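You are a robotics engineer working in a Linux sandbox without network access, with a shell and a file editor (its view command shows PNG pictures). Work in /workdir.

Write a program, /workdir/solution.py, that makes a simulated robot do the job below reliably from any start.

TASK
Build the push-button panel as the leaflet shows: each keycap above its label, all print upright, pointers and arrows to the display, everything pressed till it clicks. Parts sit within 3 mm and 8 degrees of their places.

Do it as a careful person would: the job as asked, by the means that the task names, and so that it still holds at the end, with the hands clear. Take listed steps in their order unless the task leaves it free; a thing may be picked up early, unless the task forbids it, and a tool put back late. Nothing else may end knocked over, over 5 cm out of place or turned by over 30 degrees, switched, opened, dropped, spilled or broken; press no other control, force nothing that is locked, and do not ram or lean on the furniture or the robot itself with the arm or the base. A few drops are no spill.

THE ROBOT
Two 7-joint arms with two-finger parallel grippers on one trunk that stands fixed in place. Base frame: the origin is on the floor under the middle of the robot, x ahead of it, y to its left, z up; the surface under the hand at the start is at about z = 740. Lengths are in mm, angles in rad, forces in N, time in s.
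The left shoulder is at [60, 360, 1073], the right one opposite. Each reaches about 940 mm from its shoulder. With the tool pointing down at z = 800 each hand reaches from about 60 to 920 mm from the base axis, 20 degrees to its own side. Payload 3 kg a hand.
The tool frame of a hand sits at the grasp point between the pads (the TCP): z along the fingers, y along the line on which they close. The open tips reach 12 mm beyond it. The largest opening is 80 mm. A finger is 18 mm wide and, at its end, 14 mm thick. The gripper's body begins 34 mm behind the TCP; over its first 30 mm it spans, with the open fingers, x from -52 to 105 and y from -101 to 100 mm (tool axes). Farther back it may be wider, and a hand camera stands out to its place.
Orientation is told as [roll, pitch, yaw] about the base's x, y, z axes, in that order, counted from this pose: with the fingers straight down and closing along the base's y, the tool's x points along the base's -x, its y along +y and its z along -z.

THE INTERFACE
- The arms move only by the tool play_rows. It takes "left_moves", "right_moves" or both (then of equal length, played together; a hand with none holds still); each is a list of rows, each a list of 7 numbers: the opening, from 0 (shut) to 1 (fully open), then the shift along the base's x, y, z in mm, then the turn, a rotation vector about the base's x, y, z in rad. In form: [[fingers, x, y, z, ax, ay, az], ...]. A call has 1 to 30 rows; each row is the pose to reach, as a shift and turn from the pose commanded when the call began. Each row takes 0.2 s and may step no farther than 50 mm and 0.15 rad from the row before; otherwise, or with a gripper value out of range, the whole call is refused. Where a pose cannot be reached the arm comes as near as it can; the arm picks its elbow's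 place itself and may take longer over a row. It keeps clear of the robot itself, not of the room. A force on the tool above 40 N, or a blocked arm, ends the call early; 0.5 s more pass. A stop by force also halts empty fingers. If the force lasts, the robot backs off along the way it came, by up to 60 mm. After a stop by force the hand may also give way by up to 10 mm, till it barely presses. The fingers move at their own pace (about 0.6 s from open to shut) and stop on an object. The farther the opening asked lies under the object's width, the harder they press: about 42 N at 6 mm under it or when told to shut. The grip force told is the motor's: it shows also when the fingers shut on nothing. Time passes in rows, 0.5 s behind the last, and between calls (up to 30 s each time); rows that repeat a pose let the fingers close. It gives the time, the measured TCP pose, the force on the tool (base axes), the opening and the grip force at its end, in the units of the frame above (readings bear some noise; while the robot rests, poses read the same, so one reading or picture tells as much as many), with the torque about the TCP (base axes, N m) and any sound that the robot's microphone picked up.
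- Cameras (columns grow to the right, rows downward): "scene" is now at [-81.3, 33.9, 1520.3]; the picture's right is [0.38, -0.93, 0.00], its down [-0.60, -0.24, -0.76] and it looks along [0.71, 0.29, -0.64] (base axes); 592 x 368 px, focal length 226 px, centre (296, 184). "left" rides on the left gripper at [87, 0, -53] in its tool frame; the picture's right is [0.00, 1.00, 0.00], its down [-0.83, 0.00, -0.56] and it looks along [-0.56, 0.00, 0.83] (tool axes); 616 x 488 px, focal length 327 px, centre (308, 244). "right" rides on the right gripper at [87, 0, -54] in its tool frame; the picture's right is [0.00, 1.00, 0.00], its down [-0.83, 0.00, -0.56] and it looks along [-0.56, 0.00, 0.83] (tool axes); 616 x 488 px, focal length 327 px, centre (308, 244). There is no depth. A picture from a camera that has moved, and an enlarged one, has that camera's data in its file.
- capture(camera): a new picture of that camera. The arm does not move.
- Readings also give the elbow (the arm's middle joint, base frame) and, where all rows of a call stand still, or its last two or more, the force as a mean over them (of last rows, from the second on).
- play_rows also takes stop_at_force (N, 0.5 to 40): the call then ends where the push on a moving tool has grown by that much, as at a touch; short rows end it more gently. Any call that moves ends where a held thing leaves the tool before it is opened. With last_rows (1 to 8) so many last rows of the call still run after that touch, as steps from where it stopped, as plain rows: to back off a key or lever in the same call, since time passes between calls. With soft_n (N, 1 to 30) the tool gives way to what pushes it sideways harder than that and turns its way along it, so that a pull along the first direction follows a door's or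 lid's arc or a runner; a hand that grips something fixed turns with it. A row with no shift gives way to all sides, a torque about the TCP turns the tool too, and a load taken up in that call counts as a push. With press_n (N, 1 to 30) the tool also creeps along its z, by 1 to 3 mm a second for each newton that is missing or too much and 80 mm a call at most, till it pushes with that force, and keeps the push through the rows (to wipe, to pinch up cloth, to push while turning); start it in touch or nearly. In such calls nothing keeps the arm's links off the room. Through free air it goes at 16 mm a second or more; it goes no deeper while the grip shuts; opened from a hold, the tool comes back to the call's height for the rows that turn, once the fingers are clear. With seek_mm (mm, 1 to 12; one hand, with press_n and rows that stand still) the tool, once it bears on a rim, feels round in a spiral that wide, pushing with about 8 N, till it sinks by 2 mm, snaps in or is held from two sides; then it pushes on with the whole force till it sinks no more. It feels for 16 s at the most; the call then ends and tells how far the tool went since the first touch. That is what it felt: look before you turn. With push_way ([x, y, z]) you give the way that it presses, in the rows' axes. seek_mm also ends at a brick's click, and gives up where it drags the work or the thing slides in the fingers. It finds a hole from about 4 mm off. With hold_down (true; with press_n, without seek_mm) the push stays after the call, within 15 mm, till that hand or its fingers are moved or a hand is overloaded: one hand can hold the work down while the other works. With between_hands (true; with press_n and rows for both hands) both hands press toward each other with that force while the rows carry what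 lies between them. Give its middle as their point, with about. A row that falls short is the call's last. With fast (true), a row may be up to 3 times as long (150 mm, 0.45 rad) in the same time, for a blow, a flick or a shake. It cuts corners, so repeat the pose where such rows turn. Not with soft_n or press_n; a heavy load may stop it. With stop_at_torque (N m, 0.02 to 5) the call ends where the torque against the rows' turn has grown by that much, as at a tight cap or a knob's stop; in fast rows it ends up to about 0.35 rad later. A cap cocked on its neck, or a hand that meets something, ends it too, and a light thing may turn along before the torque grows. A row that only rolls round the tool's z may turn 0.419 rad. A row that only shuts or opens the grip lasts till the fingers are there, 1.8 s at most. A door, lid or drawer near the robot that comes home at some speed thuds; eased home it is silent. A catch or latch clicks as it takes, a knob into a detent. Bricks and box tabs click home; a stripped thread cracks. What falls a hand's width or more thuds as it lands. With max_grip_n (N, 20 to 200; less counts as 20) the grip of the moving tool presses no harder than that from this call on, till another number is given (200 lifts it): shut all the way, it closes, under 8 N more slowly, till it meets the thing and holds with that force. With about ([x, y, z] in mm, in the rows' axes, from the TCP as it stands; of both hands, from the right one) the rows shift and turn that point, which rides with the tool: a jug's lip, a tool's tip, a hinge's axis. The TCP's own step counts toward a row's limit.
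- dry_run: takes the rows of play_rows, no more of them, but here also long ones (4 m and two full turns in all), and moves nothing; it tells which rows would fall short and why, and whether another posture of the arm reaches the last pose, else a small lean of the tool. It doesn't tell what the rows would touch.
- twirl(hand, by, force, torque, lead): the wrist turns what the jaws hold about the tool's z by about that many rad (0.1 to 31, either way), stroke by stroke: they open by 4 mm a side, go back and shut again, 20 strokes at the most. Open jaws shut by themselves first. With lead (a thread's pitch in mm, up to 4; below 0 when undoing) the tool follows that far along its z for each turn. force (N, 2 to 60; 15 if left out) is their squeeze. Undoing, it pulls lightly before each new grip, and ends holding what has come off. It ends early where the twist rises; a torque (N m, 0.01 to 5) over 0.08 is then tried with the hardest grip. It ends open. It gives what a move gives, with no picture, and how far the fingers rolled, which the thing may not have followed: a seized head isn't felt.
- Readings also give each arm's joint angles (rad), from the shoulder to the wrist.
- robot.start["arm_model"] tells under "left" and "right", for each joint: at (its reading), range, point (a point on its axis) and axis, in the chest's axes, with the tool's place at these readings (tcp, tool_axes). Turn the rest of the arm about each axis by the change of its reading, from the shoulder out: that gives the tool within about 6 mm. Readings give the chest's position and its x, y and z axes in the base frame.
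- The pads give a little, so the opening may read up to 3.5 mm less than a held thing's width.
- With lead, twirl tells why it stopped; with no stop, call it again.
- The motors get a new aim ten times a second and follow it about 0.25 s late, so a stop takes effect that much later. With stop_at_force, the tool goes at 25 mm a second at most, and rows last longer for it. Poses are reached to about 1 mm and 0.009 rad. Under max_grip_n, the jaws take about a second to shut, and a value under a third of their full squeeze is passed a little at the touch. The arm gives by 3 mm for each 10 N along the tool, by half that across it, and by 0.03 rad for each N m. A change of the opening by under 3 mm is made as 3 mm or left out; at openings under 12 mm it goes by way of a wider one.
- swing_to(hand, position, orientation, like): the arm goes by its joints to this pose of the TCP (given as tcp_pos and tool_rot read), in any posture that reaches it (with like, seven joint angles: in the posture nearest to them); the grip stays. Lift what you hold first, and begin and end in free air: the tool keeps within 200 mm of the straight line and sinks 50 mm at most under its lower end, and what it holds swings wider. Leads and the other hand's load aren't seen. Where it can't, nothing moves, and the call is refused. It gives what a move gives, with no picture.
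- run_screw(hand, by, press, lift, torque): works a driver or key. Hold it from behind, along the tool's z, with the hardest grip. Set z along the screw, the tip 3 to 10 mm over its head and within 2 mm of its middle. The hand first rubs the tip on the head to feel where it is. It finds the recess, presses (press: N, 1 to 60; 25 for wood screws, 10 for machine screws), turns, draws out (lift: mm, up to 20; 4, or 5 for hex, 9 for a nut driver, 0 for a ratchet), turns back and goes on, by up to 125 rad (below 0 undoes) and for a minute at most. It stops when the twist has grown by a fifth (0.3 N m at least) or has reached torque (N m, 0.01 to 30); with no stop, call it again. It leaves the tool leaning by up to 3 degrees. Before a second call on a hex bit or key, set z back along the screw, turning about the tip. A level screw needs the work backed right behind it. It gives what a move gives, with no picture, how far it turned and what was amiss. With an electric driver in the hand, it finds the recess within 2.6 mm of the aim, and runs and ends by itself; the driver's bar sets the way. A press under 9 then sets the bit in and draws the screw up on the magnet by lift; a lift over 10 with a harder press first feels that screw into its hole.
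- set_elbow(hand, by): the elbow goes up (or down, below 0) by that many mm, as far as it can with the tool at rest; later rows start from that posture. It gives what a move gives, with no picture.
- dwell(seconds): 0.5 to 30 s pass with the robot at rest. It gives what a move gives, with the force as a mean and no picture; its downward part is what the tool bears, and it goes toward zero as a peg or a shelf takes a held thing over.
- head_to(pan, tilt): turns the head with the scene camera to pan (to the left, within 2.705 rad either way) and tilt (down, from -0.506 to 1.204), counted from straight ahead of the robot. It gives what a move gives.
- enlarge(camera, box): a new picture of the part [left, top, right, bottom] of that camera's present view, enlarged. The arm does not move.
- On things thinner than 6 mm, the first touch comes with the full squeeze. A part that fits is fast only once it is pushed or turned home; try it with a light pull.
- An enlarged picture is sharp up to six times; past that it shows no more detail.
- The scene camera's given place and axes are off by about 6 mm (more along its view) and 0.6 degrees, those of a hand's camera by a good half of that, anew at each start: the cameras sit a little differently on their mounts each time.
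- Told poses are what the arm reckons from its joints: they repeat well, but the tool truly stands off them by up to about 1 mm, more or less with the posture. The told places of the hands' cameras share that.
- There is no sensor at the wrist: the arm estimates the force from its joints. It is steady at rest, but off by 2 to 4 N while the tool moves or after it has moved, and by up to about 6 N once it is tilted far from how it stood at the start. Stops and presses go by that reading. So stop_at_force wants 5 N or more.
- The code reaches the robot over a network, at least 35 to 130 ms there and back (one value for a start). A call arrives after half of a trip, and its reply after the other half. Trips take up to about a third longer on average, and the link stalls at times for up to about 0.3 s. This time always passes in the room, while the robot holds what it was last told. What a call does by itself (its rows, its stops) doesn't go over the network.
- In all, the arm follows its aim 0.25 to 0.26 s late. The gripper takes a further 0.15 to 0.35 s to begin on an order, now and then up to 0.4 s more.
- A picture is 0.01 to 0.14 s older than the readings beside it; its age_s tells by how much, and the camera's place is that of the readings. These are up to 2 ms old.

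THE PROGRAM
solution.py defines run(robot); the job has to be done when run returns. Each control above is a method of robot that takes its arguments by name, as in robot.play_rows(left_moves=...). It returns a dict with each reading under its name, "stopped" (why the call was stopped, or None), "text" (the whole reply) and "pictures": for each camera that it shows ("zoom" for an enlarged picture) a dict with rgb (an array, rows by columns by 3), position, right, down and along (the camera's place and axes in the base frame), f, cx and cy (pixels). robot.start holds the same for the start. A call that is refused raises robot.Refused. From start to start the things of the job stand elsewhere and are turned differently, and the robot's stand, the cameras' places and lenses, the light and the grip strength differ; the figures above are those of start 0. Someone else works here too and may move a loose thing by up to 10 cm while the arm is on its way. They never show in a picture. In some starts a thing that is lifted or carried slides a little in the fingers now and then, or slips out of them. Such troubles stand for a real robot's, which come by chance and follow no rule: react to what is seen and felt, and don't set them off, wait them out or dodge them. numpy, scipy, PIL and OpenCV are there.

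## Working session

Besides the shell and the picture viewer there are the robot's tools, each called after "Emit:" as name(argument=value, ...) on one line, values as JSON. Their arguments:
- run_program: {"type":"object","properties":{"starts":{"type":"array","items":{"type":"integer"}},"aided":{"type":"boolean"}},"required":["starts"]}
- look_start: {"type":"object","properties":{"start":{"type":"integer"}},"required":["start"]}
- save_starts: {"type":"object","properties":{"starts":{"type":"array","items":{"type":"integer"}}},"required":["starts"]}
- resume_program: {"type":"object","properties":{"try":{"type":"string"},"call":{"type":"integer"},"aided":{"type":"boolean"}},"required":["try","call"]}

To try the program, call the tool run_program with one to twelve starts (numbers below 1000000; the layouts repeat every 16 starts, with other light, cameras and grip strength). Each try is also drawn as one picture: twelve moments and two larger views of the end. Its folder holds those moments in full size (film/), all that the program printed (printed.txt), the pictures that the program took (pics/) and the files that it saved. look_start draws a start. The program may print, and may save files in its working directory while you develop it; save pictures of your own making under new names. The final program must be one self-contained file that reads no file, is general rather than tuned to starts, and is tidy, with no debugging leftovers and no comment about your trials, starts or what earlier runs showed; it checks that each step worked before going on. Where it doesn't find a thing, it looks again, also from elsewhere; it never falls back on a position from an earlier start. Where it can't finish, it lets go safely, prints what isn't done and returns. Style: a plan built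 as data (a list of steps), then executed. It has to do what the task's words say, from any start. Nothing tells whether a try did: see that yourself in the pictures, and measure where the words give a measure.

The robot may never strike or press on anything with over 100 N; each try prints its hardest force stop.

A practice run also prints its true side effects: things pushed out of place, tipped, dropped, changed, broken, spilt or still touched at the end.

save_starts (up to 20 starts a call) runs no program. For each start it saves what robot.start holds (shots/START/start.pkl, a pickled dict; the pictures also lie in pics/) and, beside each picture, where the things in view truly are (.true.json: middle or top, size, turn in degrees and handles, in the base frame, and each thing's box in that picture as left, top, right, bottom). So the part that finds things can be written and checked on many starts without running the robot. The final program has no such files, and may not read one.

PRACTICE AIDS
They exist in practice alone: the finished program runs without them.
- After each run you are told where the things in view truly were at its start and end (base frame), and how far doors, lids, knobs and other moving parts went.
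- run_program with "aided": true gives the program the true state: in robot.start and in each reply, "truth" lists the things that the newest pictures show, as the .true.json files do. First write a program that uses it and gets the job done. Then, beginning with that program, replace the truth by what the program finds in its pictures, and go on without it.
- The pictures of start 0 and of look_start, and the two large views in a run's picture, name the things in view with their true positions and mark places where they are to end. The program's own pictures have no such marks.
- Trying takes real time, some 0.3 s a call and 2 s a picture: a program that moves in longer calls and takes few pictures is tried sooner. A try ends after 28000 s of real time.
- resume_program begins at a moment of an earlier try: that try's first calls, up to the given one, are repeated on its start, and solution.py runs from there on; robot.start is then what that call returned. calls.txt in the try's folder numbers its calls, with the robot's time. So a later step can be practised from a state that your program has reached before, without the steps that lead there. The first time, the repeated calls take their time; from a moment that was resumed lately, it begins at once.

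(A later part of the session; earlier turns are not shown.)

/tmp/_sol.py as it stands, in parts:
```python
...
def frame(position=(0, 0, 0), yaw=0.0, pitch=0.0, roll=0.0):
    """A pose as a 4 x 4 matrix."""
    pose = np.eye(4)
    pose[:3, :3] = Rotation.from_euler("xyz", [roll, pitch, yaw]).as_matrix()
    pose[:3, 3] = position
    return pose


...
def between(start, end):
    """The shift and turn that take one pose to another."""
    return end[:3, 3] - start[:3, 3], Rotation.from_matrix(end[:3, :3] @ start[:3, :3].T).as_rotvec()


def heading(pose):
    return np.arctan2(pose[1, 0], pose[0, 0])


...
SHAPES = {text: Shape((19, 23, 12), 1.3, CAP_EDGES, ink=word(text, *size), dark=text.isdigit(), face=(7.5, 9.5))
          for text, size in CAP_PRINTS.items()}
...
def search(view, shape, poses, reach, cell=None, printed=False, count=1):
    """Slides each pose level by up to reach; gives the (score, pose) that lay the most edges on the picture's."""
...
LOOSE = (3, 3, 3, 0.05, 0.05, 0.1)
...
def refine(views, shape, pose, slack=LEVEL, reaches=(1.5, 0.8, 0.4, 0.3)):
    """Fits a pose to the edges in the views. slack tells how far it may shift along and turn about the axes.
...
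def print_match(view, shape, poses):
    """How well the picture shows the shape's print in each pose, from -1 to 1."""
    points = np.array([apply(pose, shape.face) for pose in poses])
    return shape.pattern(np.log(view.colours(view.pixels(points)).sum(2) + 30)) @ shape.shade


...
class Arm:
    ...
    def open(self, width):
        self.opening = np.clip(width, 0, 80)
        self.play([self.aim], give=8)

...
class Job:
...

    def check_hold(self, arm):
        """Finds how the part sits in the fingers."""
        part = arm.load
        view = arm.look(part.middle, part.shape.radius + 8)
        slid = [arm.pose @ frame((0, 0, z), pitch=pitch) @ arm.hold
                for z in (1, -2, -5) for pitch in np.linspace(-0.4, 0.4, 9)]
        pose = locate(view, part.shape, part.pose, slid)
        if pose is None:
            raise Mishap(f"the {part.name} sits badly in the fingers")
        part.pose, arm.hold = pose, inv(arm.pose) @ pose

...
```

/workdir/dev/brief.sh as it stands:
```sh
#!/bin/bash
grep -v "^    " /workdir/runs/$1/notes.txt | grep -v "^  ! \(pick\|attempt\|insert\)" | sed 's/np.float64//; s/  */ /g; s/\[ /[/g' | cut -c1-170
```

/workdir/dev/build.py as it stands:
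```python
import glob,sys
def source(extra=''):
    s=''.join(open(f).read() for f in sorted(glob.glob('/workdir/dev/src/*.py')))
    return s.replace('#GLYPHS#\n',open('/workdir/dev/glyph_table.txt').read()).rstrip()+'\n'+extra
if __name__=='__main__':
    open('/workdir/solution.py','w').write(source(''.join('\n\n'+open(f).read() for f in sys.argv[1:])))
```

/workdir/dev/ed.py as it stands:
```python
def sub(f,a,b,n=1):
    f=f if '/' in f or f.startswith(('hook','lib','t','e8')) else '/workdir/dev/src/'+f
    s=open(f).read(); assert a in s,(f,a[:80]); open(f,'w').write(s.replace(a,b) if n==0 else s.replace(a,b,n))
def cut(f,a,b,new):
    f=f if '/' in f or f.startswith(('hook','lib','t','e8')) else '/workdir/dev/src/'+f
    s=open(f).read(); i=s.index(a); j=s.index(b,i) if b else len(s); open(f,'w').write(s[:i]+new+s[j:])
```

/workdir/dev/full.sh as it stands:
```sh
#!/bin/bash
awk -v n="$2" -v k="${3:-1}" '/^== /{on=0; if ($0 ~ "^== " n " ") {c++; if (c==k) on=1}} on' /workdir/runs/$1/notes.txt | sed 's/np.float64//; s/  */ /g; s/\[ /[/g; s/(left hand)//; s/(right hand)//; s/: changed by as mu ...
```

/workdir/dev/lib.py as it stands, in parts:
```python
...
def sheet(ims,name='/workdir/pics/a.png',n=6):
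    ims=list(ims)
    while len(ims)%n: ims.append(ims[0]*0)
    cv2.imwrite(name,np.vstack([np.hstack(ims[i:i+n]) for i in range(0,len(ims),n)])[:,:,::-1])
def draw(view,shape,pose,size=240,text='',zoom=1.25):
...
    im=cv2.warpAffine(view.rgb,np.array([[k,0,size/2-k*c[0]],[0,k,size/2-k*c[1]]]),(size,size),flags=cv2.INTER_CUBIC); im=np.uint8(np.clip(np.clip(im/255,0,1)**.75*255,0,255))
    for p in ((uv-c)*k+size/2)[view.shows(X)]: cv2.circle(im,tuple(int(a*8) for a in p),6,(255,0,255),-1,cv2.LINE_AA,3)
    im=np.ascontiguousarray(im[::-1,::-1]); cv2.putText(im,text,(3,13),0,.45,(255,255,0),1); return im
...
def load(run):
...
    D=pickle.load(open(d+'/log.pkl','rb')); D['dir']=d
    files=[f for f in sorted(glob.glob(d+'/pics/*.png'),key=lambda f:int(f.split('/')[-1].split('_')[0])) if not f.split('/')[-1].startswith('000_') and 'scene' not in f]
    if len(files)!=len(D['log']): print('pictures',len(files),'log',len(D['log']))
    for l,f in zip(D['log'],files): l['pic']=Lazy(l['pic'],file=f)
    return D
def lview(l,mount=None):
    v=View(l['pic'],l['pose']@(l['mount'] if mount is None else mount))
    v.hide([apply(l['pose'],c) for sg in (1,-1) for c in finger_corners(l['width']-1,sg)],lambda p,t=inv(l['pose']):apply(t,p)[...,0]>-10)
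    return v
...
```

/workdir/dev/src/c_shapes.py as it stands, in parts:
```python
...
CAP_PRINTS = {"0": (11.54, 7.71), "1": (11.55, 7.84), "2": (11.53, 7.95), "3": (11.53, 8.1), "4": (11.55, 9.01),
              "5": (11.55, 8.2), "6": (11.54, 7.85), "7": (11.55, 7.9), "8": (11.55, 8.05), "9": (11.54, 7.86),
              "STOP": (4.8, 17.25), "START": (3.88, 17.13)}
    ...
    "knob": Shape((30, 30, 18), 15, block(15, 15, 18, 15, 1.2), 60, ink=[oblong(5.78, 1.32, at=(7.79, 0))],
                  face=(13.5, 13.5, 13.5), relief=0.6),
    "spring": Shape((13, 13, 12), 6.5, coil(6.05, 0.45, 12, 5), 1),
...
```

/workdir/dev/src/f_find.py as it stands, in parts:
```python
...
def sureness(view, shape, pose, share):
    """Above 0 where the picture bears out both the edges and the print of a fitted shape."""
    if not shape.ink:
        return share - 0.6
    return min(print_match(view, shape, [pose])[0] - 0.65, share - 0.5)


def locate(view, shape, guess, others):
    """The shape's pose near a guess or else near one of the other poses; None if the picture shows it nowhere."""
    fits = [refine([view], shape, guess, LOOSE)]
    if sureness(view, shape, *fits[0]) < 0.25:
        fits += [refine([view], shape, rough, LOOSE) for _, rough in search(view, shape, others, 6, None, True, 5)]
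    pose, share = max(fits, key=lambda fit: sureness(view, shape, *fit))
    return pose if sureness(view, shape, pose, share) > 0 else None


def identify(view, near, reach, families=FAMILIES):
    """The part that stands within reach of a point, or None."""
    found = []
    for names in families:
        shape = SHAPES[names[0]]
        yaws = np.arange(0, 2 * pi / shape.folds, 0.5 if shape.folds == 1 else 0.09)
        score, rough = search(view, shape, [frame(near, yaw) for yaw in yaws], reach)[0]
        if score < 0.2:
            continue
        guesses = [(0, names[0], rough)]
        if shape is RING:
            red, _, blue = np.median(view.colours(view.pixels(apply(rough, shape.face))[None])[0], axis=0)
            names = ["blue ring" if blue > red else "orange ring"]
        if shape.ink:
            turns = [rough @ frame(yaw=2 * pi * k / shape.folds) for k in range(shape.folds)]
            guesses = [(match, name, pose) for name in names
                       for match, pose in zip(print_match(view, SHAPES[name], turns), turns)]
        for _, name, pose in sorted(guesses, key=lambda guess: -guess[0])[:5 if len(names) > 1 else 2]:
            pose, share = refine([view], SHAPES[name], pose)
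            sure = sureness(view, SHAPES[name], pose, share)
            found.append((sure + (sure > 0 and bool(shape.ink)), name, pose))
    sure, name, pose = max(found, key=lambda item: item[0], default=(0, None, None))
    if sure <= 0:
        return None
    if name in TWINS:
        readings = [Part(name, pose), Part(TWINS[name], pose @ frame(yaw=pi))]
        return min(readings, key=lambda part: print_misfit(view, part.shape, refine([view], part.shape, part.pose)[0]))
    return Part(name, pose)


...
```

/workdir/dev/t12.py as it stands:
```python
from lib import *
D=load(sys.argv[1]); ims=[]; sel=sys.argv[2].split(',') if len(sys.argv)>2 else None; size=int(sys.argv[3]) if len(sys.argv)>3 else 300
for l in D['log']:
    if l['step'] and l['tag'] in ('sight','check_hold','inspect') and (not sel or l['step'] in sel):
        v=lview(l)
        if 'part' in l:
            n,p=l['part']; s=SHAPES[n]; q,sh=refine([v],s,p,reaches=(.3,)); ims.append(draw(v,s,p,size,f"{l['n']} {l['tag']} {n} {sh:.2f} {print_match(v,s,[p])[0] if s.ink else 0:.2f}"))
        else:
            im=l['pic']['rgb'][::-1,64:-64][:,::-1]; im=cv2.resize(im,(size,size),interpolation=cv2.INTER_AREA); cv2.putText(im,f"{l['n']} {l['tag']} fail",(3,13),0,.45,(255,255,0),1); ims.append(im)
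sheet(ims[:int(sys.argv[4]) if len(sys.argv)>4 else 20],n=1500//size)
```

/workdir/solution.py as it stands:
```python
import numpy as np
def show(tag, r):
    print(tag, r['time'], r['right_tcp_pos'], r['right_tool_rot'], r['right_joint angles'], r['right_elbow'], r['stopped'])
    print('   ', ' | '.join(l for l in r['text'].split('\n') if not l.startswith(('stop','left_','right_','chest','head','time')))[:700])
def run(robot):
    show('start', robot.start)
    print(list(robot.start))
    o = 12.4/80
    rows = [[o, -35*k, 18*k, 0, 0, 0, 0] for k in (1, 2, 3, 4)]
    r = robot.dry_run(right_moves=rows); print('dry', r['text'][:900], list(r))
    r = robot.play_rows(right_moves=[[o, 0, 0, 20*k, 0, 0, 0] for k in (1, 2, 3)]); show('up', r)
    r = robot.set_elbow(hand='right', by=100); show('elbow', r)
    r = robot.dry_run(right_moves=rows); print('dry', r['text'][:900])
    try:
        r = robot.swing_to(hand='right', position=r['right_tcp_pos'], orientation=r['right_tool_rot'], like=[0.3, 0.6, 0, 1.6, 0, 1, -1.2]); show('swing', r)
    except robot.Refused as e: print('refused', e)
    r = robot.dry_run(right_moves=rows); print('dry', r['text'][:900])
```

View /workdir/pics/a.png

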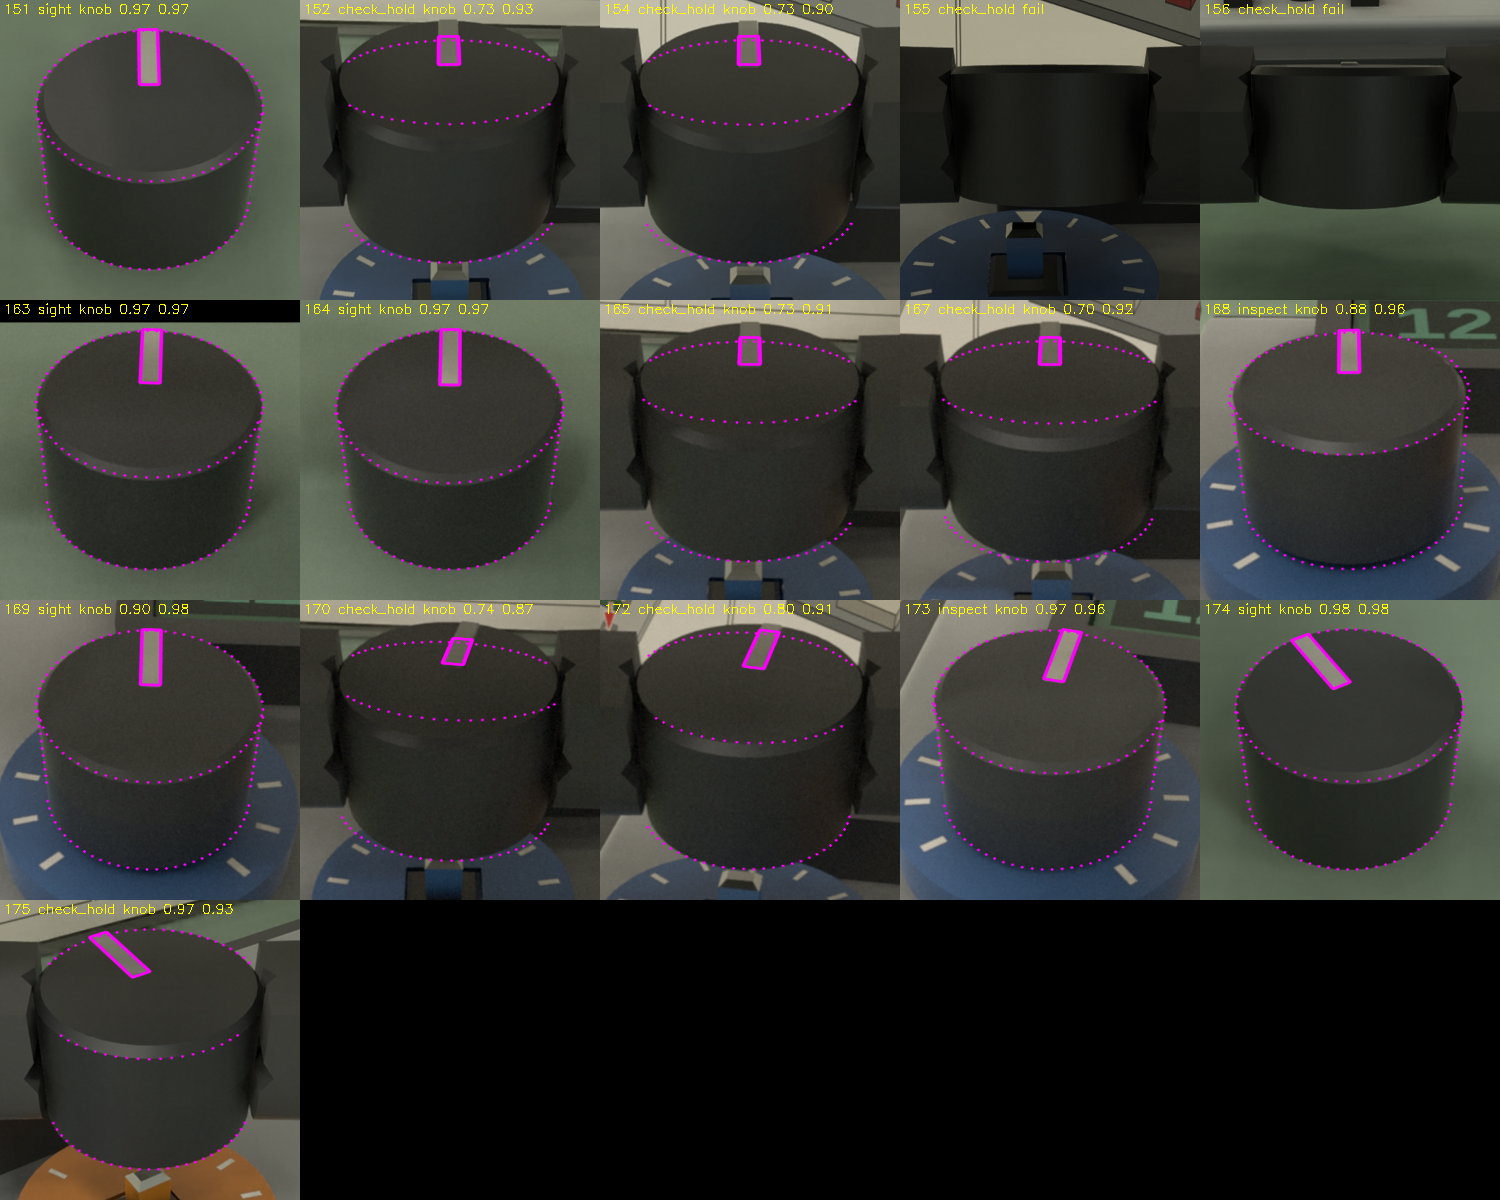

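```bash
cd /workdir/dev && cat lib.py; python t12.py 019_start10 knob 300 15; cat > t30.py <<'E'
from lib import *
D=load(sys.argv[1])
for l in D['log']:
    if l['n'] in map(int,sys.argv[2:]):
        v=lview(l); n,p=l['part']; s=SHAPES[n]
        hold=inv(l['pose'])@p
        nominal=l['pose']@frame((0,0,-13.6),heading(hold))
        for g in (nominal,p):
            q,sh=refine([v],s,g,LOOSE); h=inv(l['pose'])@q
            print(l['n'],h[:3,3],np.degrees(Rotation.from_matrix(h[:3,:3]).as_euler('xyz')),round(sh,2),print_match(v,s,[q]))
E
python t30.py 019_start13 152 154 165 167 170 172 175
```

```text
import sys,pickle,json,glob,time
sys.path.insert(0,'/workdir/dev')
import build
open('/tmp/_sol.py','w').write(build.source())
exec(compile(build.source(),'/tmp/_sol.py','exec'))
np.set_printoptions(precision=2,suppress=True,linewidth=200)
def sheet(ims,name='/workdir/pics/a.png',n=6):
    ims=list(ims)
    while len(ims)%n: ims.append(ims[0]*0)
    cv2.imwrite(name,np.vstack([np.hstack(ims[i:i+n]) for i in range(0,len(ims),n)])[:,:,::-1])
def draw(view,shape,pose,size=240,text='',zoom=1.25):
    X=shape.outline(apply(inv(pose),view.eye))[0]; X=apply(pose,X); uv=view.pixels(X); c=(uv.max(0)+uv.min(0))/2; h=np.abs(uv-c).max()*zoom; k=size/2/h
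    im=cv2.warpAffine(view.rgb,np.array([[k,0,size/2-k*c[0]],[0,k,size/2-k*c[1]]]),(size,size),flags=cv2.INTER_CUBIC); im=np.uint8(np.clip(np.clip(im/255,0,1)**.75*255,0,255))
    for p in ((uv-c)*k+size/2)[view.shows(X)]: cv2.circle(im,tuple(int(a*8) for a in p),6,(255,0,255),-1,cv2.LINE_AA,3)
    im=np.ascontiguousarray(im[::-1,::-1]); cv2.putText(im,text,(3,13),0,.45,(255,255,0),1); return im
def flat(view,pose,z,hx,hy,res):
    P=apply(pose,grid(np.arange(hx,-hx,-res)-res/2,np.arange(hy,-hy,-res)-res/2,[z])[:,:,0]); return np.uint8(np.clip(view.colours(view.pixels(P)),0,255))
class Lazy(dict):
    def __missing__(s,k):
        assert k=='rgb'; return cv2.imread(s['file'])[:,:,::-1]
def load(run):
    d=sorted(glob.glob(f'/workdir/runs/{run}*'),key=len)[0]
    D=pickle.load(open(d+'/log.pkl','rb')); D['dir']=d
    files=[f for f in sorted(glob.glob(d+'/pics/*.png'),key=lambda f:int(f.split('/')[-1].split('_')[0])) if not f.split('/')[-1].startswith('000_') and 'scene' not in f]
    if len(files)!=len(D['log']): print('pictures',len(files),'log',len(D['log']))
    for l,f in zip(D['log'],files): l['pic']=Lazy(l['pic'],file=f)
    return D
def lview(l,mount=None):
    v=View(l['pic'],l['pose']@(l['mount'] if mount is None else mount))
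    v.hide([apply(l['pose'],c) for sg in (1,-1) for c in finger_corners(l['width']-1,sg)],lambda p,t=inv(l['pose']):apply(t,p)[...,0]>-10)
    return v
def truth(start):
    T={}
    for f in glob.glob(f'/workdir/shots/{start%16}/pics/*.true.json'):
        for t in json.load(open(f))['things']: T[(t['name'],*t['centre'])]=t
    return list(T.values())
152 [ -0.08   0.14 -14.43] [ 0.   -0.71  0.24] 0.89 [0.76]
152 [ -5.18   0.13 -12.95] [-0.12 11.02 -0.08] 0.73 [0.93]
154 [ -0.27   0.14 -14.32] [-0.08 -0.24  0.06] 0.87 [0.6]
154 [ -5.32   0.16 -12.76] [-0.09 10.82 -0.1 ] 0.73 [0.91]
165 [ -0.88  -0.08 -13.2 ] [-0.16 -0.11 -0.38] 0.87 [0.59]
165 [ -5.76  -0.05 -11.75] [-0.1  11.05 -0.24] 0.73 [0.91]
167 [ -0.66  -0.06 -13.37] [ 0.02 -0.49 -0.28] 0.87 [0.57]
167 [ -6.23   0.09 -11.57] [ 0.26 11.17 -0.55] 0.73 [0.92]
170 [ -0.02  -0.08 -14.2 ] [  0.16  -0.03 -13.13] 0.87 [0.67]
170 [ -5.44   0.68 -12.52] [ 1.35 12.44 -7.94] 0.74 [0.85]
172 [  0.1   -0.09 -14.29] [  0.    -0.23 -13.57] 0.88 [0.61]
172 [ -0.61   0.1  -13.99] [  0.48   1.56 -12.8 ] 0.85 [0.67]
175 [  0.67  -0.03 -14.05] [-0.81 -1.1  30.92] 0.97 [0.93]
175 [  0.94  -0.05 -14.18] [-1.05 -1.46 30.97] 0.96 [0.92]
```

View /workdir/pics/a.png

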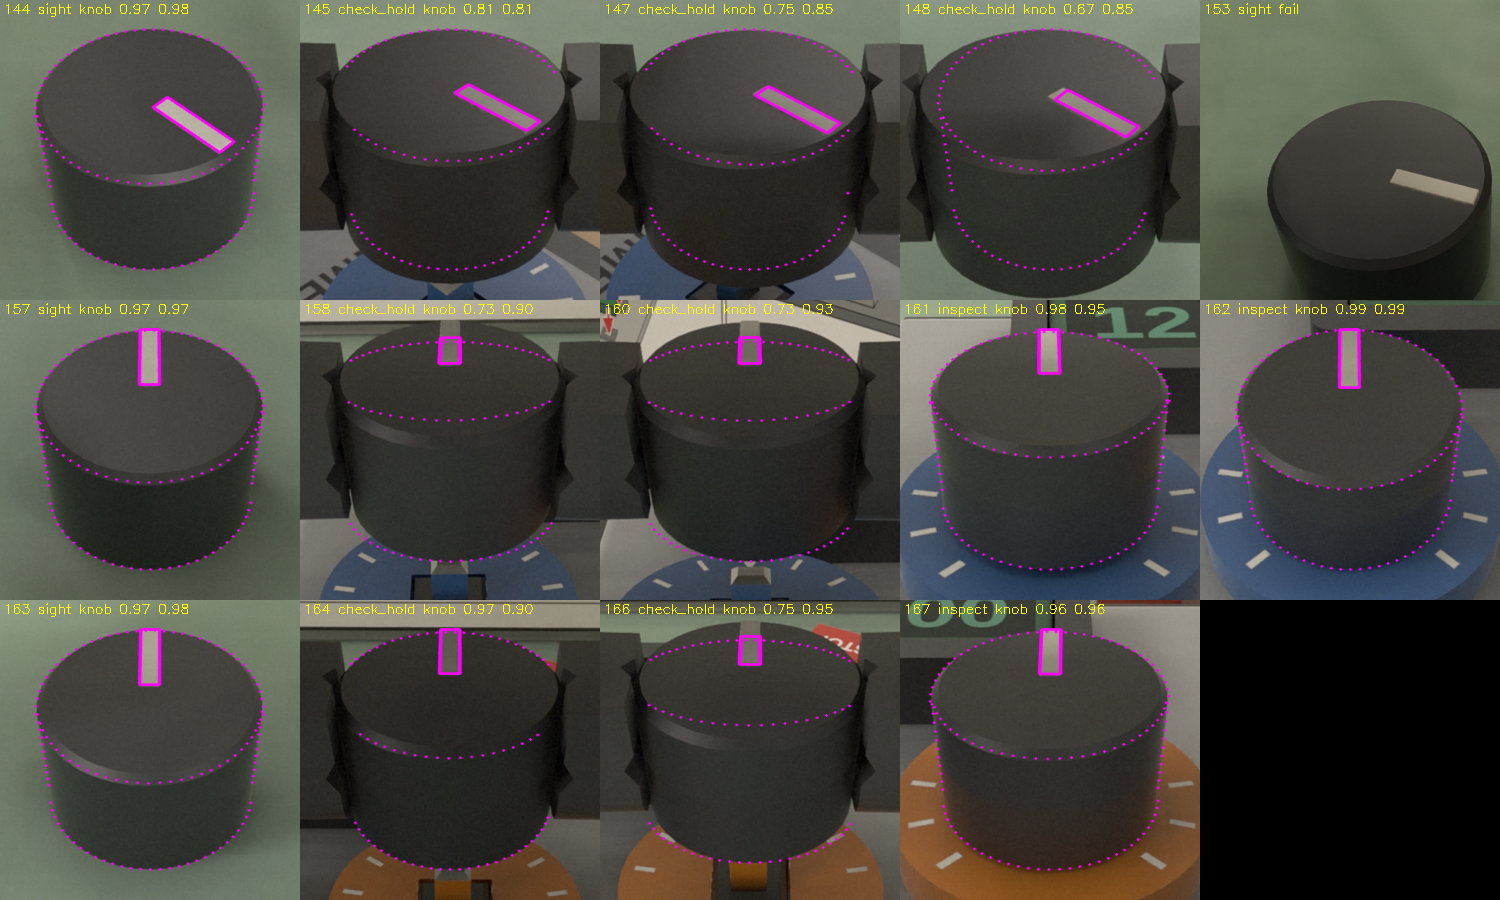

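```bash
cd /workdir/dev && python t30.py 019_start10 145 147 148 158 160 164 166; ls ../runs | tr '\n' ' '; cat ed.py build.py
```

```text
145 [ -0.92  -0.04 -13.64] [   0.31   -0.28 -134.67] 0.98 [0.74]
145 [  5.29   0.39 -16.57] [   0.97    2.34 -131.27] 0.83 [0.78]
147 [ -0.63   0.06 -13.8 ] [   0.17    1.05 -132.79] 0.93 [0.75]
147 [  7.86   0.33 -17.74] [   1.97    3.26 -129.94] 0.8 [0.83]
148 [ -0.57   0.04 -13.83] [   0.2     1.04 -132.99] 0.92 [0.76]
148 [ 14.83  -0.69 -20.96] [   5.89    4.32 -128.76] 0.68 [0.8]
158 [  0.41  -0.08 -13.35] [-0.2  -0.86 -0.24] 0.92 [0.87]
158 [ -4.62  -0.07 -11.96] [-0.09 10.77  0.03] 0.72 [0.91]
160 [  0.33  -0.11 -13.32] [-0.18 -0.71 -0.08] 0.88 [0.61]
160 [ -4.45  -0.06 -12.02] [ 0.08 10.61  0.25] 0.73 [0.93]
164 [ -0.42   0.03 -14.23] [ 0.23 -0.32 -0.19] 0.97 [0.89]
164 [ -0.39   0.04 -14.24] [ 0.27 -0.41 -0.16] 0.97 [0.89]
166 [ -0.27   0.01 -14.24] [ 0.11 -1.06 -0.19] 0.91 [0.75]
166 [ -4.62   0.07 -13.12] [0.36 9.79 0.05] 0.74 [0.95]
002_start1 003_start1 004_start0 004_start2 004_start3 004_start4 005_start0 006_start0 007_start0 008_start0 009_start0 010_start1 011_start1 012_start1 013_start1 013_start2 014_start1 015_start2 016_start2 016_start3 016_start5 016_start6 017_start0 017_start10 017_start11 017_start12 017_start13 017_start14 017_start15 017_start4 017_start7 017_start8 017_start9 018_start0 018_start10 018_start12 018_start14 018_start9 019_start1 019_start10 019_start13 019_start5 020_start10 def sub(f,a,b,n=1):
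    f=f if '/' in f or f.startswith(('hook','lib','t','e8')) else '/workdir/dev/src/'+f
    s=open(f).read(); assert a in s,(f,a[:80]); open(f,'w').write(s.replace(a,b) if n==0 else s.replace(a,b,n))
def cut(f,a,b,new):
    f=f if '/' in f or f.startswith(('hook','lib','t','e8')) else '/workdir/dev/src/'+f
    s=open(f).read(); i=s.index(a); j=s.index(b,i) if b else len(s); open(f,'w').write(s[:i]+new+s[j:])
import glob,sys
def source(extra=''):
    s=''.join(open(f).read() for f in sorted(glob.glob('/workdir/dev/src/*.py')))
    return s.replace('#GLYPHS#\n',open('/workdir/dev/glyph_table.txt').read()).rstrip()+'\n'+extra
if __name__=='__main__':
    open('/workdir/solution.py','w').write(source(''.join('\n\n'+open(f).read() for f in sys.argv[1:])))
```

```bash
cd /workdir/dev && python - <<'E'
from ed import *
sub('c_shapes.py','face=(13.5, 13.5, 13.5), relief=0.6','face=(11.5, 11.5, 11.5), relief=0.6')
cut('f_find.py','def locate(','def identify(','''def locate(view, shape, guess, others):
    """The shape's pose near a guess or else near one of the other poses; None if the picture shows it nowhere."""
    fits = [refine([view], shape, guess, LOOSE)]
    if fits[0][1] < 0.88 or sureness(view, shape, *fits[0]) < 0:
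        fits[0] = fits[0][0], fits[0][1] + 0.03
        fits += [refine([view], shape, rough, LOOSE) for _, rough in search(view, shape, others, 6, None, True, 5)]
    fits = [fit for fit in fits if sureness(view, shape, *fit) > 0]
    return max(fits, key=lambda fit: fit[1])[0] if fits else None


''')
E
cat > t31.py <<'E'
from lib import *
import re
def holds(run):
    D=load(run); L=[l for l in D['log'] if l['tag']=='check_hold']; k=0; name=None
    for line in open(D['dir']+'/notes.txt'):
        if line.startswith('sight '): name=line[6:line.index('[')].strip()
        if line.startswith('pick True'):
            x=[float(a) for a in re.findall(r'-?\d+\.\d*',line)]; hold=frame(x[:3],*np.radians(x[5:2:-1])); first=True
        if line.startswith(('check_hold','  ! check_hold')):
            yield L[k],name,hold,first; k+=1; first=False
def _p(T): return f"{T[:3, 3].round(1)} {np.degrees(Rotation.from_matrix(T[:3, :3]).as_euler('xyz')).round(1)}"
if __name__=='__main__':
  ims=[]; stats={}
  for run in sys.argv[1:]:
    for l,name,h0,first in holds(run):
        if first: hold=h0
        v=lview(l); s=SHAPES[name]; P=l['pose']
        slid=[P@frame((0,0,z),pitch=pitch)@hold for z in (1,-2,-5) for pitch in np.linspace(-.4,.4,9)]
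        q=locate(v,s,P@hold,slid)
        if q is None:
            print(run,l['n'],name,'FAIL'); ims.append(draw(v,s,P@hold,300,f"{run} {l['n']} FAIL")); continue
        sh,tu=between(hold,inv(P)@q); share=refine([v],s,q,reaches=(.3,))[1]; pm=print_match(v,s,[q])[0] if s.ink else 1
        stats.setdefault('key' if name in CAP_PRINTS else name,[]).append((share,pm))
        if norm(sh)>2.2 or norm(tu[:2])>.07 or share<.72:
            print(run,l['n'],name,sh,np.degrees(tu),round(share,2),round(pm,2)); ims.append(draw(v,s,q,300,f"{run} {l['n']} {share:.2f} {pm:.2f}"))
        hold=inv(P)@q
  for k,v in stats.items(): print(k,len(v),np.percentile(v,[0,10,50],axis=0).T.ravel())
  sheet(ims[:25],n=5)
E
time python t31.py 019_start13 019_start10 019_start1 019_start5 016_start6 016_start3 016_start2 016_start5
```

```text
019_start13 129 display FAIL
019_start13 155 knob FAIL
019_start13 156 knob FAIL
019_start13 200 2 [-0.4  -0.35 -0.73] [-1.42  4.79  0.43] 1.0 0.97
019_start1 172 2 [-0.41  0.05 -2.53] [ 0.03  0.11 -0.32] 0.99 0.98
019_start1 221 0 [ 2.35  0.26 -3.49] [-0.07 -0.87 -0.24] 0.98 0.97
016_start6 172 knob FAIL
016_start6 173 knob FAIL
016_start6 187 knob FAIL
016_start6 188 knob FAIL
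016_start6 200 knob FAIL
016_start6 201 knob FAIL
016_start6 220 knob FAIL
016_start6 221 knob FAIL
016_start6 237 spring [ 2.13  0.3  -1.3 ] [ 0.45 -0.65  0.21] 0.86 1
016_start3 252 6 FAIL
display 16 [0.96 0.98 1.   0.94 0.95 0.97]
bezel 18 [0.8  0.81 0.87 1.   1.   1.  ]
blue ring 16 [0.94 0.95 0.97 0.88 0.89 0.9 ]
orange ring 16 [0.99 0.99 1.   0.83 0.84 0.87]
knob 48 [0.84 0.87 0.93 0.96 0.97 0.98]
spring 60 [0.81 0.85 0.9  1.   1.   1.  ]
OPEN 10 [0.9  0.92 0.96 0.95 0.95 0.97]
key 108 [0.95 0.97 0.99 0.83 0.96 0.98]
real	0m9.619s
user	0m9.521s
sys	0m0.340s
```

View /workdir/pics/a.png

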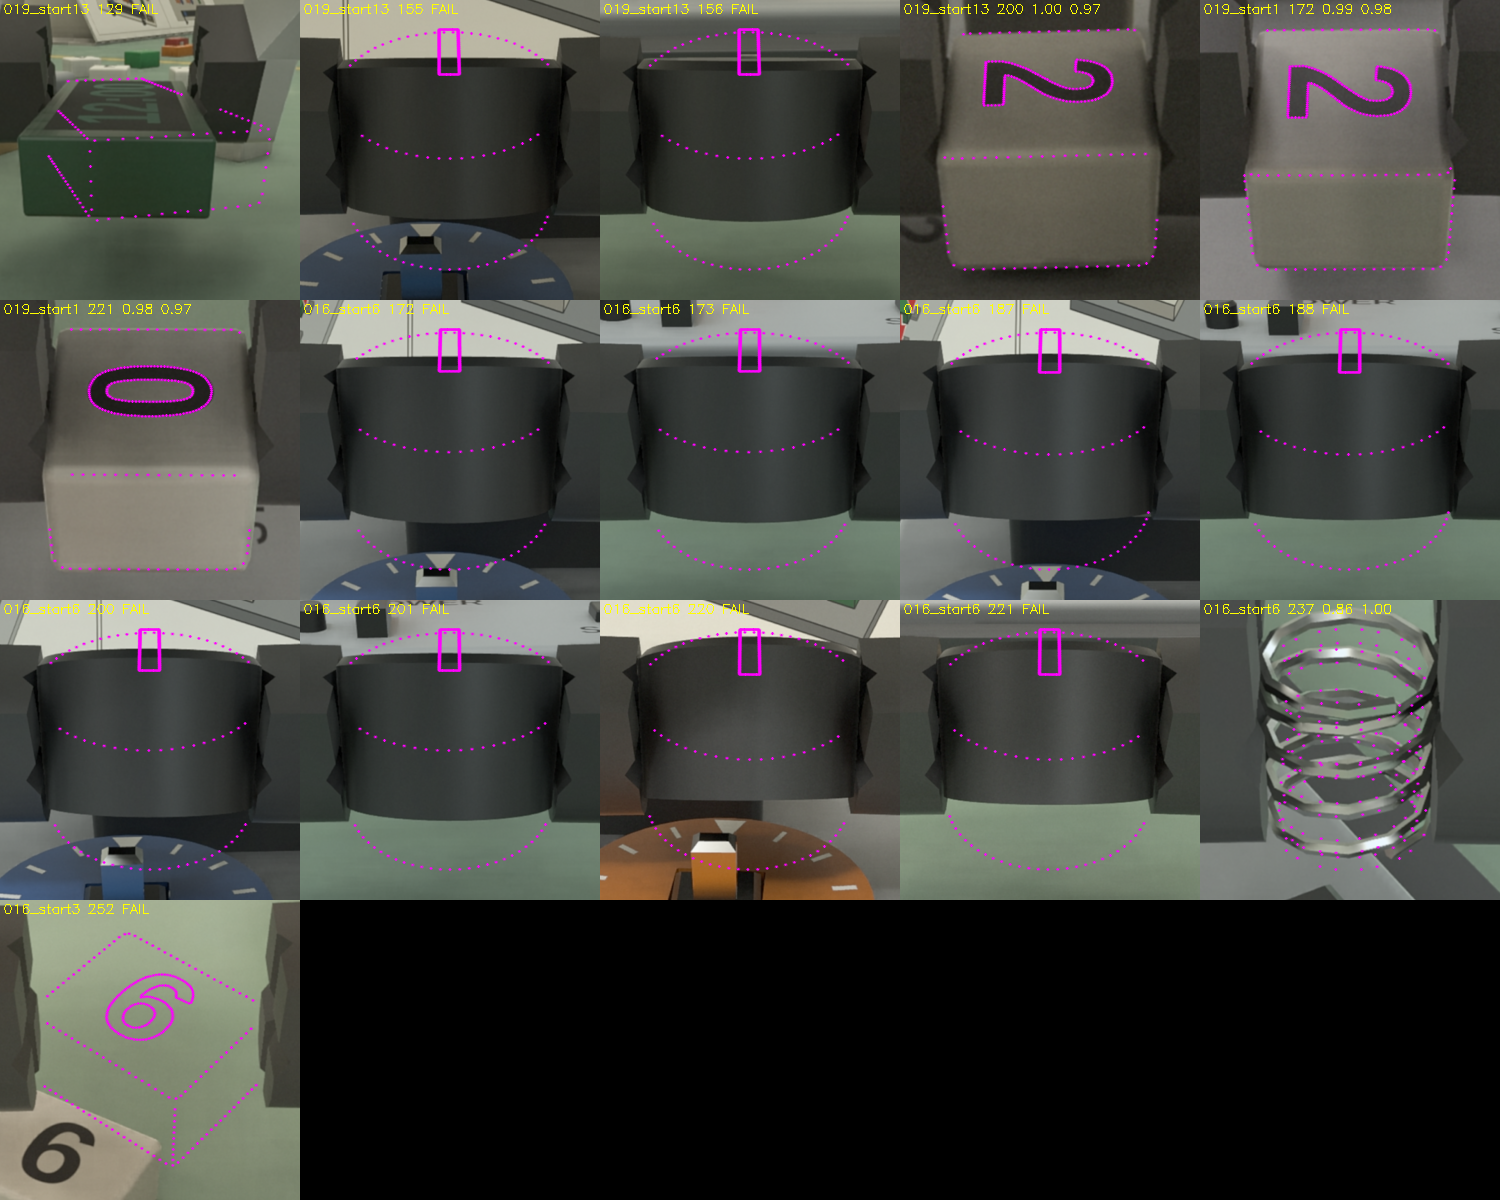

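```bash
cd /workdir/dev && for r in 019_start13 019_start1 019_start10; do echo $r; ./brief.sh $r | awk '/^==/{n=$2} /^plan_tr/{s=($0~/left/)?"L":"R"} /^panel_here/{p=$0; sub(/panel_here /,"",p)} /^inspect/{i=$0; sub(/inspect /,"",i); sub(/\] \[.*\]/,"]",i); print n,s,p,"|",i}'; done; ./full.sh 019_start13 2 1 | head -24
```

```text
019_start13
display R [-0.49 0.95 0.22] [0.8 0.2 0.3] | [-0.23 -1.28 -0.28] CLICK
bezel L [-1.09 -0.55 0.1 ] [0.7 0.2 1.2] | [-0.01 0.92 -0.13] CLICK
blue L [-1.18 -0.52 0.22] [0.3 0.2 1.1] | [0.88 -0.25 -0.89] silent
orange R [0.02 -0.07 0.17] [0.8 -0.1 3.3] | [0.19 -0.71 -0.05] silent
knob R [-0.38 -0.54 0.12] [0.2 0.1 0.2] | [-2.82 0.25 2.6 ] silent
knob R [0.21 0.73 0.3 ] [0.8 0.3 -1.6] | [-1.36 -1.23 -0.35] CLICK
knob L [-0.9 0.32 0.26] [1.8 0.6 1.3] | [-0.76 0.54 0.17] CLICK
spring L [-0.96 -0.14 -0.1 ] [0.7 -1.1 0.3] | [0.52 -0.36 0.77] silent
OPEN L [-1.09 -0.3 0.1 ] [-0.4 0.1 -0.4] | [0.29 0.64 -0.48] CLICK
1 R [-0.26 0.32 -0.07] [-0.5 -0.3 2.8] | [0.55 -0.13 0.13] CLICK
2 R [0.48 0.22 -0.06] [-0.5 -0.6 3.2] | [-0.51 -2.37 0.28] CLICK
2 R [0. 0. 0.] [0. 0. 0.] | [0.69 -0.64 0.19] silent
2 R [0. 0. 0.] [0. 0. 0.] | [0.34 -1.1 0.29] silent
3 R [0.57 -0.66 -0.32] [0.5 -0.7 0. ] | [-0.08 -0.52 0.3 ] CLICK
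4 R [1.05 -0.04 0.43] [-0. 0.3 -0.8] | [-2.19 -1.03 0.21] CLICK
4 R [0. 0. 0.] [0. 0. 0.] | [-0.19 -0.44 -0.13] silent
4 R [0. 0. 0.] [0. 0. 0.] | [0.55 -0.72 0.73] silent
4 L [0. 0. 0.] [0. 0. 0.] | [-0.27 -0.17 0.26] silent
4 L [0. 0. 0.] [0. 0. 0.] | [-0.71 -0.03 0.39] silent
5 R [-0.11 0.16 0.05] [-0.3 -0.6 -3.3] | [-0.18 -1.71 0.53] CLICK
6 R [-0.48 -0.14 -0.01] [-0.3 -0.6 -3. ] | [0.94 -0.66 -0.03] CLICK
7 R [1.02 0.14 0.13] [0.4 -0.1 -2.1] | [-0.8 -0.95 0.22] CLICK
8 R [0.85 -1.14 -0.22] [0.3 -1.2 0.4] | [-0.33 -0.68 1. ] CLICK
9 R [0.38 -0.02 0.58] [-0.6 -1.1 -0.3] | [0.19 -1.3 -0.39] CLICK
STOP L [0.08 -0.76 -0.16] [0. -0.1 -0.5] | [0.62 0.33 0.41] CLICK
0 R [0.31 -0.22 0.34] [0. -0.2 -0.5] | [-1.05 -1.51 0.21] CLICK
START R [-0.27 -1.56 -0.27] [-0.1 -0.8 0.3] | [0.26 1.35 0.17] CLICK
019_start1
display L [0.11 0.03 -0.19] [0.5 -0.3 -1.7] | [-0.67 -0.45 -0.47] CLICK
bezel L [-0.08 -0.08 0.01] [0. -0. -0.] | [-0.17 -0.01 -0.24] CLICK
blue L [-0.61 -0.24 0.09] [0.1 0.1 0.5] | [0.38 0.04 -0.31] silent
orange L [-0.41 0.03 -0.24] [-0. -0.2 0.4] | [0.14 -0.41 0.02] silent
knob L [-0.45 0.06 -0.08] [0. -0.1 -0.4] | [0.05 0.44 0.17] CLICK
knob L [0.25 0.44 -0.03] [0.6 -0.1 1.1] | [-1.32 0.24 0.56] CLICK
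spring L [0.36 1.01 -0.16] [0.7 -0.1 -0.2] | [0.62 0.77 0.33] silent
OPEN L [0.36 0.28 -0.12] [-0.1 -0.3 -1.1] | [0.04 0.44 -0. ] CLICK
1 L [0.69 0.89 -0.2 ] [0.5 -0.1 -1. ] | [-0.36 0.07 0.66] CLICK
2 R [0.12 0.89 0.18] [-0.4 -0.2 -0. ] | [0.08 -1.28 0.03] CLICK
3 R [0.31 0.3 -0.09] [-0.1 -0.7 -0.6] | [-1.16 -1.54 0.51] CLICK
4 R [0. -0.2 0.08] [-0.1 -0.1 -2.9] | [-1.37 -0.55 0.54] CLICK
5 L [-1.08 -0.34 -0.17] [0.2 0.1 -0.2] | [1.36 0.25 -0.24] CLICK
6 R [0.29 -0.38 -0.24] [0.2 -1.1 -0.8] | [-0.22 -0.59 1.21] CLICK
7 L [0.15 -0.81 -0.57] [-0.5 -0.9 -1.9] | [-1.02 0.34 0.66] CLICK
8 R [-0.8 0.22 0.13] [-1.1 -1.1 -3.2] | [0.2 -1.26 0.26] CLICK
9 R [-1.42 -0.55 -0.31] [-0.6 -1.1 0.5] | [1.66 -0.21 1.02] CLICK
STOP L [0.55 -0.64 -0.07] [-0.7 -0.1 -0.5] | [0.32 0.49 -0.09] CLICK
0 L [0.37 -0.42 -0.22] [0.7 0.2 -0.7] | [0.06 0.28 -0. ] CLICK
START R [0.32 -0.04 0.01] [-0.4 -0.7 0.2] | [0.07 0.96 -0.43] CLICK
019_start10
display L [0.08 -0.01 -0.01] [0.4 0. 0.1] | [-0.74 -1. 0.01] CLICK
bezel L [-0.85 -0.53 0.1 ] [0.6 0.2 0.7] | [0.1 0.31 -0.14] CLICK
blue R [0.02 -0.49 0.48] [0.7 0.5 0. ] | [0.52 0.72 -0.05] silent
orange L [-0.66 -0.39 0.09] [0.6 -0.3 0.5] | [0.28 -0.31 -0.04] silent
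knob L [-1.63 0.06 0.44] [0.7 0.5 0.5] | [1.13 0.24 1.05] silent
knob L [-1.63 0.06 0.44] [0.7 0.5 0.5] | [1.23 -0.14 0.36] CLICK
knob L [-0.05 0.02 -0.02] [0.8 0.1 0.6] | [-0.8 0.02 0.62] CLICK
spring R [1.13 0.82 0.21] [0.6 0.2 -0.1] | [0.03 -0.14 -0.4 ] silent
OPEN L [0.25 0.95 0.02] [-0.2 0. -1.1] | [-0.26 -1.62 -0.12] CLICK
1 R [1.11 -0.76 0.04] [-0. -0. 0.3] | [-0.69 -0.11 0.5 ] CLICK
2 R [0.14 -0.67 0.1 ] [-0.2 0.1 1. ] | [-0.87 -0.65 0.98] CLICK
3 R [-0.91 -0.24 0.1 ] [-0.3 0.2 -2.2] | [0.72 -1.35 0.71] CLICK
4 R [-0.03 -0.79 0.18] [-0.7 0.3 -0.2] | [-0.38 -0.07 0.63] CLICK
5 R [-0.53 -0.66 0.41] [-0.7 0.3 -0.4] | [-0.02 -0.95 0.44] CLICK
== 2 46
plan_transfer 2 [580.41 -277.45 740.41] [0. 0. 33.6] ('right', '[0. 0. 13.6] [0. 0. 90.]', 12, 6, (5.8), True)
 452.3 r follow<g [581.37 -278.53 781.73] err [0.96 -1.08 -0.28] [4. -3. 2.] F [0.6 1.1 0.9] w 31.4 
sight 2 [580.55 -277.86 740.9 ] [-0. 0. 33.6]
 453.2 r move<pick [579.74 -277.64 769.53] err [0.09 -0.84 -0.41] [3. -1. 3.] F [0.5 -0.2 -0.3] w 31.4 
 455.0 r move<lower [579.84 -277.54 754.33] err [0.19 -0.74 -0.61] [3. -1. 3.] F [0.9 -0.6 1.1] w 31.4 
 456.1 r open<pick [579.94 -277.54 754.43] err [0.29 -0.74 -0.51] [3. -1. 3.] F [1.2 -0.6 1.2] w 18.5 
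pick True [-0.63 0. -13.53] [-0.1 0.2 -90.2]
 458.9 r follow<g [722.48 -106.28 803.73] err [0.93 -1.48 -0.21] [7. -1. -1.] F [-0.9 0.4 -0.6] w 18.5 
check_hold [-0.34 -0.18 -13.61] [-0.1 -0. -90.3]
 460.4 r move<insert [721.32 -104.78 791.79] err [0.94 -0.92 -0.53] [6. -2. 5.] F [-0.8 -0.6 -0.6] w 18.5 
panel_here [0.48 0.22 -0.06] [-0.5 -0.6 3.2]
check_hold [-0.32 -0.17 -13.68] [-0.5 0. -90.4]
 461.3 r move<insert [722.27 -105.13 784.71] err [1.28 -1.35 0.03] [-1. -1. 1.] F [-1. -1.2 0. ] w 18.5 
 462.9 r move<lower [722.17 -105.23 782.71] err [1.18 -1.45 6.33] [-1. -1. 1.] F [-0.7 -0.4 0.6] w 18.5 stopped in row 5 
 471.3 r feel_in<g [721.66 -107.13 779.21] err [-0.56 -2.81 -2.96] [11. -3. -2.] F [-1.6 0.8 2. ] w 18.5 the right tool went since the first touch: [-0.6, -1.9, -3.4] sto
feel_in [721.9 -107.21 765.54]
 472.0 r push<insert [721.86 -107.03 779.01] err [0.73 -0.74 3.34] [-1. -2. -0.] F [-3.4 0.1 6. ] w 18.5 
 472.8 r push<insert [721.56 -106.73 777.91] err [1.19 -0.28 5.24] [-1. -4. -0.] F [-2.3 1.6 9.9] w 18.5 heard: snap 
 473.5 r ease<push [721.56 -106.73 777.91] err [-0.05 -0.92 0.54] [-3. 2. 0.] F [-0.1 1.5 1.5] w 18.5 
 474.7 r open<let_go [721.56 -106.73 777.81] err [-0.05 -0.92 0.44] [-3. 2. 0.] F [-0.9 1. 1.1] w 25.4 
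 475.6 r rise<let_go [721.26 -107.23 805.41] err [-0.35 -1.41 0.04] [-3. 2. 0.] F [-0.3 0.4 -1. ] w 25.4 
inspect [-0.51 -2.37 0.28] [0. 0.3 0.3] CLICK
plan_transfer 2 [721.55 -107.54 763.83] [-0. 0.3 0.2] ('right', '[0. 0. 13.6] [0. 0. 90.]', 8, 6, (5.8), True)
```

```bash
cd /workdir/dev && cat t16.py; ./full.sh 019_start13 2 1 | sed -n 24,45p
```

```text
from t10 import *
def labelled(D):
    places = {text: (x - LABEL_BELOW_STEM, y) for text, (x, y) in D['stems'].items()}
    places.update({text: (x - LABEL_BELOW_DIAL, y) for text, (x, y) in DIALS.items()}); return labelled_panel(places)
if __name__=='__main__':
    D=load(sys.argv[1]); LP=labelled(D); ims=[]
    for l in D['log']:
        if l['tag']=='panel_here':
            v=lview(l); v.hide([Part(*p).corners(1.0) for p in l['parts']]); X=apply(l['seen'],LP.marks); s=v.shows(X)
            im=np.uint8(np.clip(v.rgb/255,0,1)**.75*255)
            for p in v.pixels(X)[s]: cv2.circle(im,tuple(int(a*8) for a in p),8,(255,0,255),-1,cv2.LINE_AA,3)
            im=cv2.resize(im[::-1,::-1],(370,293),interpolation=cv2.INTER_AREA); q,sh=refine([v],LP,l['seen'],FREE,reaches=(.5,.3,.3)); at=(*apply(inv(D['panel']),l['args'][0])[:2],0)
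            cv2.putText(im,f"{l['step']} {s.sum()} {sh:.2f}",(3,13),0,.45,(255,255,0),1); ims.append(im)
            print(l['step'],s.sum(),round(sh,2),apply(l['seen'],at)-apply(D['panel'],at),'free',apply(q,at)-apply(D['panel'],at),between(D['panel'],q)[1]*1000)
    sheet(ims[:12],n=4)
plan_transfer 2 [721.55 -107.54 763.83] [-0. 0.3 0.2] ('right', '[0. 0. 13.6] [0. 0. 90.]', 8, 6, (5.8), True)
 476.6 r follow<g [721.59 -108.78 805.69] err [-0.03 -1.24 0.26] [-2. -1. 1.] F [-0.6 0.4 0.7] w 25.4 
sight 2 [722. -107.03 764.36] [0. 0. 0.2]
 477.4 r move<pick [721.78 -106.93 792.9 ] err [-0.13 -1.14 -0.04] [-2. 2. 1.] F [-2.7 0. 1.9] w 25.4 
 479.2 r move<lower [721.88 -107.24 778.4 ] err [-0.03 -1.44 0.46] [-2. 2. 1.] F [-1. -0.1 0.8] w 25.4 
 480.4 r open<pick [721.88 -107.24 778.4 ] err [-0.03 -1.44 0.46] [-2. 2. 1.] F [-1.7 -0.6 3.8] w 18.5 
pick True [0.23 0. -14.03] [0.1 -0.1 -90.1]
 481.7 r follow<g [721.38 -106.63 805.1 ] err [-0.23 -1.03 0.65] [-6. -9. 3.] F [-1.7 -0.9 -4.8] w 18.5 
check_hold [-0.17 -0.35 -14.76] [-4.7 -1.5 -89.6]
 482.6 r move<insert [722.06 -106.31 793.39] err [0.5 -1.04 0.59] [-2. -6. 2.] F [-0.4 0. -5.2] w 18.5 
panel_here [0. 0. 0.] [0. 0. 0.]
check_hold [-0.49 -0.43 -14.93] [-7.5 -2. -89.4]
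 483.5 r move<insert [721.63 -107.47 785.19] err [0.08 -1.87 -0.4 ] [-4. -2. -2.] F [-2.2 -0.7 -4.6] w 18.5 
 485.1 r move<lower [722.13 -107.58 778.19] err [0.58 -1.98 0.9 ] [4. 3. 1.] F [0.1 -0.4 -1.9] w 18.5 
 485.8 r push<insert [722.13 -107.58 778.19] err [0.99 -1.78 3.9 ] [4. -0. 0.] F [-0.5 -1. 4.4] w 18.5 
 486.6 r push<insert [722.13 -107.58 778.09] err [1.46 -1.52 6.8 ] [5. -2. 0.] F [-3.9 -2.2 10.3] w 18.5 
 487.3 r push<insert [722.13 -107.58 778.09] err [2.27 -1.14 9.8 ] [6. -4. 2.] F [-2.6 -0.7 14.3] w 18.5 
 488.1 r push<insert [722.13 -107.48 777.99] err [2.96 -0.81 12.7 ] [6. -6. 2.] F [-2.4 -1.4 19. ] w 18.5 
 488.8 r push<insert [722.13 -107.48 777.99] err [3.62 -0.51 15.7 ] [6. -9. 1.] F [-2.5 -2.1 23.9] w 18.5 
 489.6 r push<insert [722.13 -107.38 777.79] err [4.29 -0.04 18.5 ] [10. -11. 3.] F [-4.8 -1.8 29.4] w 18.5 
 490.4 r push<insert [722.03 -107.38 777.89] err [4.87 0.22 20.04] [11. -13. 3.] F [-2.3 -1.5 29.7] w 18.5 
 491.1 r push<insert [722.03 -107.38 777.59] err [5.28 0.44 21.06] [13. -13. 3.] F [-2.6 0. 30.9] w 18.5 
```

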